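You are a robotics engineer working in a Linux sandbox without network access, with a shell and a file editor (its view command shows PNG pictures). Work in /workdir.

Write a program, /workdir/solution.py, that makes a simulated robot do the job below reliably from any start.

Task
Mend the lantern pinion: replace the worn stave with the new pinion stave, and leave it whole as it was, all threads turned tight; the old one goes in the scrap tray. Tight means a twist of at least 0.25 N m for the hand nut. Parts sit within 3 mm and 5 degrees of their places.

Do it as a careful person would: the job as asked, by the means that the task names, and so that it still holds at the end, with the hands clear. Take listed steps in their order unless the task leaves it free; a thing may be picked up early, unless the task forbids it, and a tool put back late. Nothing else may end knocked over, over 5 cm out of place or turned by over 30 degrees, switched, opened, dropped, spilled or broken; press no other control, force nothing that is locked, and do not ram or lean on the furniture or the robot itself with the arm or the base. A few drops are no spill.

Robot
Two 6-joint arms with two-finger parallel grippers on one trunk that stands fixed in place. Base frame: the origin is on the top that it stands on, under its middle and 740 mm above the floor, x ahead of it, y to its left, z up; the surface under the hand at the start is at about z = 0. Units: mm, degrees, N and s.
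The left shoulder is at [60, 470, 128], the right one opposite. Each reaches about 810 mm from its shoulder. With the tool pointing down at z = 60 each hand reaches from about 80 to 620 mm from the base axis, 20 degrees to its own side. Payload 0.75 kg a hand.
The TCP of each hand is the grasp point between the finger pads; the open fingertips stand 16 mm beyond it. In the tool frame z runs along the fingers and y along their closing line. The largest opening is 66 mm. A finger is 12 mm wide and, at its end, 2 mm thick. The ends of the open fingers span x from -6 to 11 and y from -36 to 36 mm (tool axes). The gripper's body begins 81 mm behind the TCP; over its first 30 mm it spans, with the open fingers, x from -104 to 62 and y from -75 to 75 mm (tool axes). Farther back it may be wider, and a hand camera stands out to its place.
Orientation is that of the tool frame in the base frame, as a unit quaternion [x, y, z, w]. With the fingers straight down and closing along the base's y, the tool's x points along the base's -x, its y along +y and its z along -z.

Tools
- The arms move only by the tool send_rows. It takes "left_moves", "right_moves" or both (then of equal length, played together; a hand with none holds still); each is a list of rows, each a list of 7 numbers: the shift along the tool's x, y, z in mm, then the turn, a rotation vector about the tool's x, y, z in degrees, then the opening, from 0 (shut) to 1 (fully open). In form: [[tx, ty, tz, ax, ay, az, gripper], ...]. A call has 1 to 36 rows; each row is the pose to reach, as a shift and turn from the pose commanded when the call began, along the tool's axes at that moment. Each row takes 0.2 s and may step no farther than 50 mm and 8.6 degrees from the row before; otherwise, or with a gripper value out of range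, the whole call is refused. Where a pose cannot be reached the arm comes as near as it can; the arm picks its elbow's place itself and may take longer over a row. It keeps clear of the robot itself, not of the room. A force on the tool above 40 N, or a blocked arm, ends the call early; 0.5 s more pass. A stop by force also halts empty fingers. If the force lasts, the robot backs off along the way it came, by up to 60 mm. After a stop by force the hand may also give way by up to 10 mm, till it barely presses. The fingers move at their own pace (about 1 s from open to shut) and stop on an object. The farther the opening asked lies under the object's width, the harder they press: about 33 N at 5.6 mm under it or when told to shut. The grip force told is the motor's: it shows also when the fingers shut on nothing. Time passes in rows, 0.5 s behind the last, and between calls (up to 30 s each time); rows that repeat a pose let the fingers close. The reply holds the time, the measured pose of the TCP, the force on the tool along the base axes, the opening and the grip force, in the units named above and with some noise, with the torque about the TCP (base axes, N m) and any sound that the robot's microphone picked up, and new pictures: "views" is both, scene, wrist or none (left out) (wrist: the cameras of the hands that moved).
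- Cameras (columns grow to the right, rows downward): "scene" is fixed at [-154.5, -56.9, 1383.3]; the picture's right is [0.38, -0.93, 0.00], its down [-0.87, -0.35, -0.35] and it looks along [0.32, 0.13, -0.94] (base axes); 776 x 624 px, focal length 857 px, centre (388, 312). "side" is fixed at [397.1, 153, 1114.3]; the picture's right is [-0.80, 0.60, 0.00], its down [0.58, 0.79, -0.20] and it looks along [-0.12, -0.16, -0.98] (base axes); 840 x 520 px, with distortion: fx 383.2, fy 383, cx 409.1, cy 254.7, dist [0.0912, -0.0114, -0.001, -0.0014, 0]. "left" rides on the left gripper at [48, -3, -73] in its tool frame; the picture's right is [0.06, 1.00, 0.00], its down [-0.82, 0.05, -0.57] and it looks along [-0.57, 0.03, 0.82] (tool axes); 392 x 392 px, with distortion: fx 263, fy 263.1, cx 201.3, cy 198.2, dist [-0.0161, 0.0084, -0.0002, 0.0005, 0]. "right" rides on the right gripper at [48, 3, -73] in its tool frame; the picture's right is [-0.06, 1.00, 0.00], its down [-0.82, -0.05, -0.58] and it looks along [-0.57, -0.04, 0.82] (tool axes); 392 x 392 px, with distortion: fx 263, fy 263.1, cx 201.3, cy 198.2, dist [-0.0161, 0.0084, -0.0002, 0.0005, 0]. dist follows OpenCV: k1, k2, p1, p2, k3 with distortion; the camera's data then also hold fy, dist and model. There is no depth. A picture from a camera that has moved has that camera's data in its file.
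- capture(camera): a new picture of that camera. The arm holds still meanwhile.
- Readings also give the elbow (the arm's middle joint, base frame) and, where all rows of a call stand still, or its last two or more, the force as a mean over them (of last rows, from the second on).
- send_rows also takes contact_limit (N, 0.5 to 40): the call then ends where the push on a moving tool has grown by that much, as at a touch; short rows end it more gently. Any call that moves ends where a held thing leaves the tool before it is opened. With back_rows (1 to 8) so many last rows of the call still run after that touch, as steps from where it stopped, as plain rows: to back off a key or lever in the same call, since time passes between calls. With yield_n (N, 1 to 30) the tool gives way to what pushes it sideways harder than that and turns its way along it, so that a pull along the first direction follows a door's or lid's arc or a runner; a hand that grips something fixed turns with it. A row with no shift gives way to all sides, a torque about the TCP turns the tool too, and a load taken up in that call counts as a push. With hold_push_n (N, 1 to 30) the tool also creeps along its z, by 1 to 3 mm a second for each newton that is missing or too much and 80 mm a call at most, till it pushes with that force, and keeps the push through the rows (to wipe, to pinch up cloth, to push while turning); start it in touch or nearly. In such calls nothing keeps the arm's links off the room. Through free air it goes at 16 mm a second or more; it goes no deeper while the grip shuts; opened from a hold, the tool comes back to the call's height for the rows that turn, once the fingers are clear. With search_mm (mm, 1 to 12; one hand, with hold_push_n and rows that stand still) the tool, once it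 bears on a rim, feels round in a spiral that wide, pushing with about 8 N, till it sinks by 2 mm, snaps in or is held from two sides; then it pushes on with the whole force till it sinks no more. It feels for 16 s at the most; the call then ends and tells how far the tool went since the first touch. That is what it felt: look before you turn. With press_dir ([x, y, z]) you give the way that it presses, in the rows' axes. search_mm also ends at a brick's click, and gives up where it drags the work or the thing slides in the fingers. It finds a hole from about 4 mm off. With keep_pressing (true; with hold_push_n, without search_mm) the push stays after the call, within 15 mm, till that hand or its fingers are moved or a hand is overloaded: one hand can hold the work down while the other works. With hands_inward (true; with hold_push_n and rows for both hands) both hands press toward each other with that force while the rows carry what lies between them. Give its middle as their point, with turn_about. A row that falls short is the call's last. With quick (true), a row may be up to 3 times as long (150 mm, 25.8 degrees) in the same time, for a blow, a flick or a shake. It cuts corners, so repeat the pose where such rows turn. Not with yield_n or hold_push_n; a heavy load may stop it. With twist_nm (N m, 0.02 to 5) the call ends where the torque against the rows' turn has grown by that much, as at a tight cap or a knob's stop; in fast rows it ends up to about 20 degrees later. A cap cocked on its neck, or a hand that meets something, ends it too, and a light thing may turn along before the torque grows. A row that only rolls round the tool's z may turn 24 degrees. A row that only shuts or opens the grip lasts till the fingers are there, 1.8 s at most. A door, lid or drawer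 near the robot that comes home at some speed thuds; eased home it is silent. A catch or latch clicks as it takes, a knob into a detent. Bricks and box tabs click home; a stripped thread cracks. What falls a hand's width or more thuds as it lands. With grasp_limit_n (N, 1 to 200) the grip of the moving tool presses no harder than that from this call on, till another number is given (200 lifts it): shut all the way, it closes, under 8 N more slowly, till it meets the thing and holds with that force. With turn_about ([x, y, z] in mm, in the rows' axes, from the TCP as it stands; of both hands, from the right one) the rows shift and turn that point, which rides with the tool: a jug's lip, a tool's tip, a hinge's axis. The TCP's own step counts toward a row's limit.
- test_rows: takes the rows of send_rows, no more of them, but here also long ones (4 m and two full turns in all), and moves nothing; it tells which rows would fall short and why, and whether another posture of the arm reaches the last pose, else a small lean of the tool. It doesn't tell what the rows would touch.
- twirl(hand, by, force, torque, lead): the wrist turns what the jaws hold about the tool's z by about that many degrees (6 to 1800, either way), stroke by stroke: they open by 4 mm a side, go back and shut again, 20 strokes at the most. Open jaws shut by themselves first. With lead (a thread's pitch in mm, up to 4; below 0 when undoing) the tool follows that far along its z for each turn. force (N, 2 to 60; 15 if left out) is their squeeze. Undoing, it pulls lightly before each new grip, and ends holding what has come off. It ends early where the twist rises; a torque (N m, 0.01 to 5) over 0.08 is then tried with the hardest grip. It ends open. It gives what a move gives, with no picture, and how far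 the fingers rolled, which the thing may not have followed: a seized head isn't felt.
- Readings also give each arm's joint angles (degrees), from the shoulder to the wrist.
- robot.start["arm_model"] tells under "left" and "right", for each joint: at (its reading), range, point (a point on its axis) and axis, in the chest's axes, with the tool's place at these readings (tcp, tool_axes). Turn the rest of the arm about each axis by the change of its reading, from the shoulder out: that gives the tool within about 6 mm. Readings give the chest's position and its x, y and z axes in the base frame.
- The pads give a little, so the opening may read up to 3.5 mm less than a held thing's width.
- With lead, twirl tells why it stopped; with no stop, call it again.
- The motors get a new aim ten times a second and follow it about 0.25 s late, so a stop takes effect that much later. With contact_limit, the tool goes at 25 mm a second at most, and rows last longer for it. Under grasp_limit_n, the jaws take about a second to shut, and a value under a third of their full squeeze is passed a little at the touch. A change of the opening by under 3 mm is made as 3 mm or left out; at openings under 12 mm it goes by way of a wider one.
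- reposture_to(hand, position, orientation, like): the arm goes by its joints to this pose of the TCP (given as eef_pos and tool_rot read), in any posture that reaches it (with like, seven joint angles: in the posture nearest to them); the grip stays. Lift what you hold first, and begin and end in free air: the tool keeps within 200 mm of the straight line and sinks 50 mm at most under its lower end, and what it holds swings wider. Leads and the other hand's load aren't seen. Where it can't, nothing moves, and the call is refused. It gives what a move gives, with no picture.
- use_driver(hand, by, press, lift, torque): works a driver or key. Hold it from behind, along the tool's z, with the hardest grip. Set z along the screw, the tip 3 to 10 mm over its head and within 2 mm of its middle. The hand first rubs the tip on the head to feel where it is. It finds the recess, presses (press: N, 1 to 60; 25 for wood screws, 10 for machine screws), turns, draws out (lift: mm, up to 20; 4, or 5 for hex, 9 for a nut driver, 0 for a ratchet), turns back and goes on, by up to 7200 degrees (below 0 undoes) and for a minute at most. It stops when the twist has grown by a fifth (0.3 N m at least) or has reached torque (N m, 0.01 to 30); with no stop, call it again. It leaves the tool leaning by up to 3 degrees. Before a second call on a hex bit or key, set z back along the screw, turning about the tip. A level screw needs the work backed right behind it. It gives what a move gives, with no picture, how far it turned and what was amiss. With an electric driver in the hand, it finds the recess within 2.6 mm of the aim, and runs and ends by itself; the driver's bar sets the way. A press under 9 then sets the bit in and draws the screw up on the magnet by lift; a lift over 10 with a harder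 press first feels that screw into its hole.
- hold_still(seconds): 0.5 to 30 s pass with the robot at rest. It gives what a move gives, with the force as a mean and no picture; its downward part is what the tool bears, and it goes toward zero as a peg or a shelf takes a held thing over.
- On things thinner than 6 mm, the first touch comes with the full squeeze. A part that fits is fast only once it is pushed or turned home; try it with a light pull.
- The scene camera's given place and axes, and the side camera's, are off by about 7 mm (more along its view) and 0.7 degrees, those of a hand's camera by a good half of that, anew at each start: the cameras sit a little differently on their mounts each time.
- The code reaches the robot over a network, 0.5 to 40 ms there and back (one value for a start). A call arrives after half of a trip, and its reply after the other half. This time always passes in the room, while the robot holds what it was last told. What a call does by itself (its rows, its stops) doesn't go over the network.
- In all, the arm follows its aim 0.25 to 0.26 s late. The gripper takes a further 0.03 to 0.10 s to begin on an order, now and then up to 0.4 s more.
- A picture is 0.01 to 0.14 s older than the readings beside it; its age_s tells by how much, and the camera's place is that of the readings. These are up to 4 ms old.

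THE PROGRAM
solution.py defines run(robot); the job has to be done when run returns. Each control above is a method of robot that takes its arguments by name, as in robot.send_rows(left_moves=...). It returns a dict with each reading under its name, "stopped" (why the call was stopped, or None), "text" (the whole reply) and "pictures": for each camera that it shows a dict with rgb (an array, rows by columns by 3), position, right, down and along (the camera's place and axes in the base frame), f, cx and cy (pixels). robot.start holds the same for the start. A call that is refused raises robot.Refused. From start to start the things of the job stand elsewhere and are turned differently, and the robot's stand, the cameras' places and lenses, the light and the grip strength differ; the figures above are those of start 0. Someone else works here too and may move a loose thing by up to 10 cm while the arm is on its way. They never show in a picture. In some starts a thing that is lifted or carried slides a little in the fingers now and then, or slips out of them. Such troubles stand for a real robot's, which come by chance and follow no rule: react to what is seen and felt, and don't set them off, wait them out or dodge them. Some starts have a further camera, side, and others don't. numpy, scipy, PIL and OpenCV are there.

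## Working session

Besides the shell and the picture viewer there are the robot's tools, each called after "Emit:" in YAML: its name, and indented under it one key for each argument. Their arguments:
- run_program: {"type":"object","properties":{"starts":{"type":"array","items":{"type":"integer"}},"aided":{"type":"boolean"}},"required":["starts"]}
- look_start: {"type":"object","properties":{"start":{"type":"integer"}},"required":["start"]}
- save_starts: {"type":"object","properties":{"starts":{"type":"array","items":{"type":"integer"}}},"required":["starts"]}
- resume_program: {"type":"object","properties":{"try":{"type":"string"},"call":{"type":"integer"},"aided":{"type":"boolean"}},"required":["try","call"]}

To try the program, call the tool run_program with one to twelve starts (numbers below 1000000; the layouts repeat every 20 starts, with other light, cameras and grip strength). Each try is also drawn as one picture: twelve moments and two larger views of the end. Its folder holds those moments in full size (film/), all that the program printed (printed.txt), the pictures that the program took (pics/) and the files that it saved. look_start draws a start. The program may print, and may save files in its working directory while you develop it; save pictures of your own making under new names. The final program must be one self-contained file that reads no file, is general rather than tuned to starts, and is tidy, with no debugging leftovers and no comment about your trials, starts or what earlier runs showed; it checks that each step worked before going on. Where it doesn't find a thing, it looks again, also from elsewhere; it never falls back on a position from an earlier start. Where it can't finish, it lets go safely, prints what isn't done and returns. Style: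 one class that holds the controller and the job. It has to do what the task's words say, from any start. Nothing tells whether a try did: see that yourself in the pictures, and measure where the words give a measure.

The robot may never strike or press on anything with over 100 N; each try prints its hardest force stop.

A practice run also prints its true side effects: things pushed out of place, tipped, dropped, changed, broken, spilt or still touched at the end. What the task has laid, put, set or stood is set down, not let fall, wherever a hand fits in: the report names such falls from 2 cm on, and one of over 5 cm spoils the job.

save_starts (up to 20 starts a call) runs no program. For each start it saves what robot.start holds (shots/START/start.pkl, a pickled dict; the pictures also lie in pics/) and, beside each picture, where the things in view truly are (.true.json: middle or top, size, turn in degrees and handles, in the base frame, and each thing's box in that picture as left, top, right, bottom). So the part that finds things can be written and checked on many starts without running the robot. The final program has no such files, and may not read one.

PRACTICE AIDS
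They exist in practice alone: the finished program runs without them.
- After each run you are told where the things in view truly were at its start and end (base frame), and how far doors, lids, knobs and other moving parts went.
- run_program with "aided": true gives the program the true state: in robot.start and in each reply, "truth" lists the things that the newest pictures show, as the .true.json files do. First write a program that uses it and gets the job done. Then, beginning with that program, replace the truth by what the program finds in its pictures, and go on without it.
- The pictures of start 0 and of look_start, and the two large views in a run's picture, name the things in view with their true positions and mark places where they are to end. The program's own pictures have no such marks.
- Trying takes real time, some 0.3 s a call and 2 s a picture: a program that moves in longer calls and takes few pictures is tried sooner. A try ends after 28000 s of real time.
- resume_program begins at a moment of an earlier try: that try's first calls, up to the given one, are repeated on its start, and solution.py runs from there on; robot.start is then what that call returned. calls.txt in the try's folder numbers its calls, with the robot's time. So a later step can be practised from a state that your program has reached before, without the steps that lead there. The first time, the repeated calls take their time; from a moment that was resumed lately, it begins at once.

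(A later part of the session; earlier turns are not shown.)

```bash
cd /workdir; grep -n "^\[3[5-7][0-9] " runs/016_start0/log.txt | cut -c1-200; echo; grep -n "^\[7[0-9] \|^\[8[0-2] " runs/016_start0/log.txt | cut -c1-200;  echo; grep -n "^\[54[5-9] \|^\[55[0-9] \|^\[56[0-4] " runs/016_start0/log.txt | cut -c1-200
```

```text
433:[350 403s]   steer [-0.1  0.8  6.6] [ 0.  -0.3  0. ] [ -6.5 -11.3 -13.4] [ 0.02  0.52  0.69  0.1   0.06 -0.19]
434:[351 404s]   steer [-0.2  1.2  3.6] [ 0.  -0.3  0. ] [ -6.7 -11.5 -13.2] [-0.01  0.45  0.8   0.1   0.01 -0.21]
435:[352 404s]   steer [-0.2  1.2 -2.6] [-0.1 -0.2  0.1] [ -7.  -13.  -13.1] [-0.01  0.3   0.45  0.05  0.3  -0.18]
436:[353 405s] look right 17 21 moved [0. 0. 0.] strain 0.2
437:[353 405s] held top disc (125, 158) (126, 158) False [0.1 0.3 0.3] [ 0.1  0.1 -0. ] at [288.6 -43.9 221.2] 0.4 0.2
439:[353 405s] chosen right [ 444. -129.   48.] yaw 42 lean 14 cost room ease [ 0.9 12.  37.4]
440:[353 405s] route right [ 444. -129.   80.] (10, 13) [0. 0. 0.] [33. 22.]
441:[354 412s]   lag [-1.9 -1.8 -3.5] [-0.05  0.08  0.49  0.13  0.    0.34] [-0.    0.71  0.5  -0.02 -0.45  0.05]
442:[355 413s] look right 0 0 moved [0. 0. 0.] strain 0.0
443:[355 413s] held top disc (135, 158) (136, 158) False [ 0.1  0.  -0.1] [ 0.1 -0.1  0. ] at [ 440.7 -132.    40.1] 0.5 -26.4
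445:[355 413s]   steer [  2.3   2.  -28.1] [ 0.2 -0.5  0.4] [2.7 1.6 3.9] [-0.01 -0.69 -0.28  0.06  0.4   0.05]
446:[356 414s]   steer [  2.    1.5 -22.7] [ 0.4 -0.6  0.4] [-1.7 -1.7  1.7] [ 0.01 -0.74  0.04  0.06  0.34  0.06]
447:[357 415s]   steer [  2.    1.4 -16.8] [ 0.6 -0.9  0.4] [-7.8 -7.1  0.3] [ 0.02 -0.65  0.22  0.06  0.44  0.07]
448:[358 416s]   steer [  0.6   0.3 -11.6] [ 0.6 -0.9  0.3] [-4.2 -4.5  0.8] [-0.11 -0.34 -0.09  0.43  0.76 -0.26]
449:[359 417s]   steer [-2.2 -2.  -9.6] [0.4 0.1 0.2] [3.5 2.7 3.2] [-0.04 -0.24 -0.59  0.21  0.58 -0.2 ]
450:[360 417s]   steer [-1.  -1.3 -5.8] [0.3 0.2 0.2] [4.2 2.8 3.6] [-0.01 -0.19 -0.7   0.21  0.55 -0.2 ]
451:[361 418s]   steer [-0.2 -0.5 -3. ] [0.3 0.2 0.2] [4.6 4.8 4.2] [ 0.06 -0.26 -0.52  0.19  0.47 -0.11]
452:[362 419s]   steer [-0.6 -0.9 -2.8] [0.2 0.3 0.2] [3.7 2.4 3.3] [ 0.05 -0.37 -0.58  0.21  0.46 -0.12]
453:[363 420s]   steer [-0.9 -1.  -1.6] [0.2 0.3 0.2] [1.5 1.8 5.8] [ 0.05 -0.39 -0.62  0.19  0.46 -0.14]
454:[364 420s]   steer [-1.  -1.1 -1.3] [0.1 0.3 0.2] [5.4 4.4 7.6] [ 0.04 -0.48 -0.71  0.24  0.61 -0.16]
455:[365 421s]   steer [-1.2 -1.4 -1.2] [0.  0.5 0.1] [4.2 2.6 7.8] [ 0.04 -0.62 -0.74  0.25  0.63 -0.22]
456:[366 422s]   steer [-1.5 -1.6 -0.8] [-0.1  0.6  0.1] [7.  5.1 9.6] [ 0.06 -0.55 -1.05  0.21  0.68 -0.19]
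457:[367 422s]   steer [-1.7 -1.7 -0.7] [-0.4  0.9  0.1] [11.1 10.3 10.7] [ 0.05 -0.65 -1.12  0.24  0.41 -0.22]
458:[368 423s]   steer [-1.7 -1.6 -0.7] [-0.4  0.9  0.1] [ 9.7  9.8 11.3] [ 0.18 -0.71 -1.24 -0.12  0.23  0.06]
459:[369 424s]   steer [-1.6 -1.7 -0.6] [-0.6  0.8 -0. ] [6.1 8.1 8.1] [ 0.25 -0.8  -1.32 -0.26 -0.02  0.08]
460:[370 424s]   steer [-1.2 -1.4 -0.5] [-0.9  0.8 -0.2] [15.7 15.1 11.4] [ 0.26 -0.99 -1.21 -0.21 -0.38 -0.14]
461:[371 425s]   steer [-1.1 -1.3 -0.5] [-0.9  0.7 -0.1] [ 9.2 10.1 11.3] [ 0.29 -1.39 -0.75 -0.08 -1.03 -0.09]
462:[372 426s]   steer [ 0.1 -0.4 -0.4] [-0.8  0.4 -0.1] [0.  2.2 9.1] [ 0.29 -1.8  -0.31  0.15 -1.28 -0.15]
463:[373 428s]   steer [ 0.  0. 28.] [0. 0. 0.] [4.5 3.6 2.7] [ 0.29 -1.81 -0.26  0.18 -1.45 -0.15]
464:[374 428s]   steer [ 0.5  0.8 29.3] [-1.3  1.3  0.1] [12.7 12.8  9.3] [ 0.22 -2.44  2.51  0.29 -5.42 -0.17]
465:[375 429s]   steer [ 3.5  3.8 29.4] [-0.6  0.3  0.3] [-5.5 -2.7 -0.2] [ 0.14 -2.73  3.95  0.47 -6.27 -0.14]
466:[376 430s]   steer [ 4.1  5.5 27.3] [ 0.4 -0.3 -0.1] [-13.7 -11.8  -1.1] [ 0.06 -2.81  4.42  0.28 -5.55 -0.56]
467:[377 430s]   steer [ 0.9  3.  22. ] [ 0.4 -0.4  0. ] [-13.8 -13.1  -1.4] [-0.07 -2.99  4.59  0.31 -5.54 -0.57]
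468:[378 431s]   steer [ 0.1  2.7 19. ] [ 0.5 -0.5  0.2] [-12.3 -11.7  -1.1] [-0.17 -2.9   4.79  0.24 -5.6  -0.5 ]
469:[379 432s]   steer [-0.6  1.9 15.3] [ 0.6 -0.6  0.2] [-10.8 -10.6  -3.3] [-0.27 -2.78  4.79  0.28 -5.55 -0.62]

99:[70 82s] look right 146 224 moved [0.13 0.07 0.1 ] strain 0.6
100:[70 82s] part thread cap 24 26 [-0.1  0.6 -0.2] [0. 0. 0.] [ 216.8 -178.    11.8]
102:[70 82s] MARK cap_off call 70
103:[70 82s] route right [288. -43. 223.] (3, 1) [0.  0.3 0. ] [23. 17.]
104:[71 87s]   lag [ -4.  -10.4   6.6] [-0.16 -5.01  6.78 -0.02 -4.42  0.05] [ 0.14  0.75 -0.5  -0.21  0.45  0.25]
105:[72 88s] look right 212 250 moved [-0.12  0.01 -0.02] strain 0.4
106:[72 88s] part hand nut 81 116 [0.  0.1 0.6] [-0.1  0.1 -0.4] [288.1 -42.8 176.6]
108:[72 88s]   steer [  3.8   9.8 -12. ] [-2.3  1.3 -0.2] [ -9.4 -18.6 -10.8] [-0.19 -2.17  2.35  0.2  -1.66 -0.23]
109:[73 89s]   steer [  1.    4.1 -12.9] [-1.4  0.8 -0.2] [-10.6 -20.6 -11.3] [-0.25 -2.78  3.21  0.16 -2.2  -0.28]
110:[74 90s]   steer [  0.3   1.  -12.6] [-0.6  0.5 -0.1] [-11.3 -21.5 -12.2] [-0.17 -2.78  3.3  -0.   -2.22 -0.2 ]
111:[75 91s]   steer [  0.2  -0.1 -12.3] [-0.7  0.5 -0.2] [-2.  -4.5  1.9] [-0.19 -2.55  2.21  0.04 -1.5  -0.22]
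112:[76 91s]   steer [-0.4 -1.8 -8.9] [-0.9  0.7 -0.2] [2.8 5.1 8.3] [-0.15 -2.3   1.66  0.01 -1.49 -0.2 ]
113:[77 92s]   steer [ 0.  -0.7 -6.1] [-0.5  0.5 -0.2] [3.2 4.5 7.9] [-0.06 -2.35  1.52 -0.09 -1.41 -0.11]
114:[78 93s]   steer [ 0.2 -0.5  0.4] [-0.2  0.3 -0.2] [5.  8.  7.5] [-0.04 -2.06  1.77 -0.05 -1.56 -0.09]
115:[79 94s] look right 184 209 moved [ 0.03  0.11 -0.14] strain 0.5
116:[79 94s] part hand nut 71 112 [ 0.  -0.1 -0.2] [-0.   0.1  2.2] [288.2 -43.1 176.4]
118:[79 94s]   steer [  0.6  -0.4 -19.6] [-0.1  0.3  2. ] [4.7 7.6 7.3] [-0.03 -2.07  1.86 -0.07 -1.59 -0.08]
119:[80 94s]   steer [  0.3  -0.7 -17.2] [-0.1  0.3  0.9] [3.4 6.3 7.3] [ 0.02 -1.84  1.16 -0.07 -1.09 -0.07]
120:[81 95s]   steer [  0.   -0.9 -12. ] [-0.   0.2  0.4] [4.3 6.8 7.1] [ 0.04 -1.59  0.99 -0.05 -1.06 -0.07]
121:[82 96s]   steer [ 0.7  0.  -3.7] [ 0.5 -0.1  0.5] [4.  8.5 5.5] [ 0.1  -1.3   1.34 -0.07 -1.13  0.03]

684:[545 591s]   steer [-0.8  0.3  3.5] [ 0.1 -0.2  0.1] [ 1.4  2.9 -5.2] [-0.23 -1.42  4.41  0.37 -4.59 -0.39]
685:[546 592s]   steer [-0.8 -0.1  0.2] [-0.  -0.1 -0. ] [ 1.3 -0.4 -8.2] [-0.2  -1.48  4.85  0.37 -5.18 -0.48]
686:[547 593s]   steer [-0.6  0.2 -5. ] [ 0.1 -0.2 -0. ] [ 0.  -0.1 -9.7] [-0.21 -1.58  4.89  0.4  -5.02 -0.5 ]
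687:[548 593s] look left 462 519 moved [0.09 0.01 0.07] strain 0.4
688:[549 594s] look right 286 317 moved [-0.   -0.1  -0.14] strain 0.5
689:[549 594s] part new stave 87 105 [0.2 0.3 0.1] [0.  0.1 0. ] [252.5 -63.2  61.1]
691:[549 594s] MARK new call 549
692:[549 594s] chosen right [288. -42. 170.] yaw 68 lean 14 cost room ease [ 0.3  8.  39.5]
693:[549 594s] chosen right [ 442. -130.   49.] yaw 42 lean 14 cost room ease [ 0.   8.  36.4]
694:[549 594s] route right [ 442. -130.   94.] (10, 1) [0. 0. 0.] [17. 29.]
695:[550 600s]   lag [ 0.4  2.  -1.7] [-0.68 -1.12  2.67  2.58 -4.22 -1.68] [-0.15  0.75 -0.5  -0.3  -0.45  0.3 ]
696:[551 600s] look right 13 13 moved [0. 0. 0.] strain 1.5
697:[551 600s] part top disc 185 190 [ 0.1  0.1 -0. ] [-0.1  0.1  0. ] [ 442.1 -130.6   12.8]
699:[551 600s]   steer [ -0.7  -2.6 -22.5] [-3.3  0.8 -0. ] [-11.3  -9.6  -0.5] [-0.07 -1.06  1.26  1.1  -0.84 -0.85]
700:[552 601s]   steer [ -2.9   0.3 -19.7] [-2.   1.   0.5] [-11.7 -10.9  -1.7] [-0.29 -1.29  1.51  0.88 -1.53 -0.43]
701:[553 602s]   steer [ -1.4   0.1 -16.6] [-1.   0.6  0.5] [-8.8 -8.6 -1. ] [-0.29 -1.31  1.38  0.82 -1.49 -0.4 ]
702:[554 603s]   steer [ -0.4  -0.4 -12.5] [-0.3  0.6  0.6] [-10.7  -9.6  -0.1] [-0.13 -1.15  1.11  0.49 -1.24 -0.09]
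703:[555 603s]   steer [ -1.1  -1.4 -11.8] [-0.4  0.8  0.6] [ 1.8 -0.2  5.2] [-0.09 -1.29  0.71  0.44 -0.96 -0.  ]
704:[556 604s]   steer [ 0.  -2.4 -8.4] [-0.5  0.3  0.6] [1.3 2.2 5.7] [ 0.06 -1.14  0.35  0.58 -0.79  0.11]
705:[557 605s]   steer [-0.1 -1.1 -4.9] [-0.5  0.3  0.5] [2.4 3.2 6.2] [ 0.09 -1.07  0.18  0.58 -0.66  0.06]
706:[558 606s]   steer [ 0.3  0.3 -2.3] [-0.4  0.3  0.5] [3.8 3.4 5.6] [ 0.07 -1.11  0.31  0.58 -0.65 -0.01]
707:[559 606s] look right 12 12 moved [0. 0. 0.] strain 1.2
708:[559 606s] part top disc 197 202 [ 0.  -0.2 -0.1] [-0.1  0.1 -0.1] [ 442.  -130.8   12.8]
710:[559 606s]   steer [  0.1   0.4 -22.7] [-0.4  0.2  0.5] [0.7 1.2 5.5] [ 0.03 -1.05  0.36  0.6  -0.7   0.01]
711:[560 607s]   steer [ -0.7  -0.2 -20.2] [-0.5  0.4  0.5] [1.7 3.3 7.1] [-0.01 -1.1   0.17  0.59 -0.65 -0.02]
712:[561 608s]   steer [  0.2   0.7 -15.8] [-0.5  0.3  0.5] [2.7 3.  6. ] [-0.05 -1.18  0.37  0.6  -0.71 -0.07]
713:[562 609s]   steer [ -0.2   0.5 -11.7] [-0.6  0.4  0.5] [2.9 2.6 4.7] [-0.11 -1.2   0.43  0.63 -0.85 -0.13]
714:[563 610s]   steer [ 0.1  0.4 -7.2] [-0.5  0.3  0.5] [3.1 2.2 6.1] [-0.12 -1.16  0.46  0.66 -0.82 -0.16]
715:[564 610s]   steer [-0.2  0.5 -4.6] [-0.5  0.3  0.5] [3.4 1.7 6.2] [-0.17 -1.22  0.42  0.66 -0.75 -0.2 ]
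```

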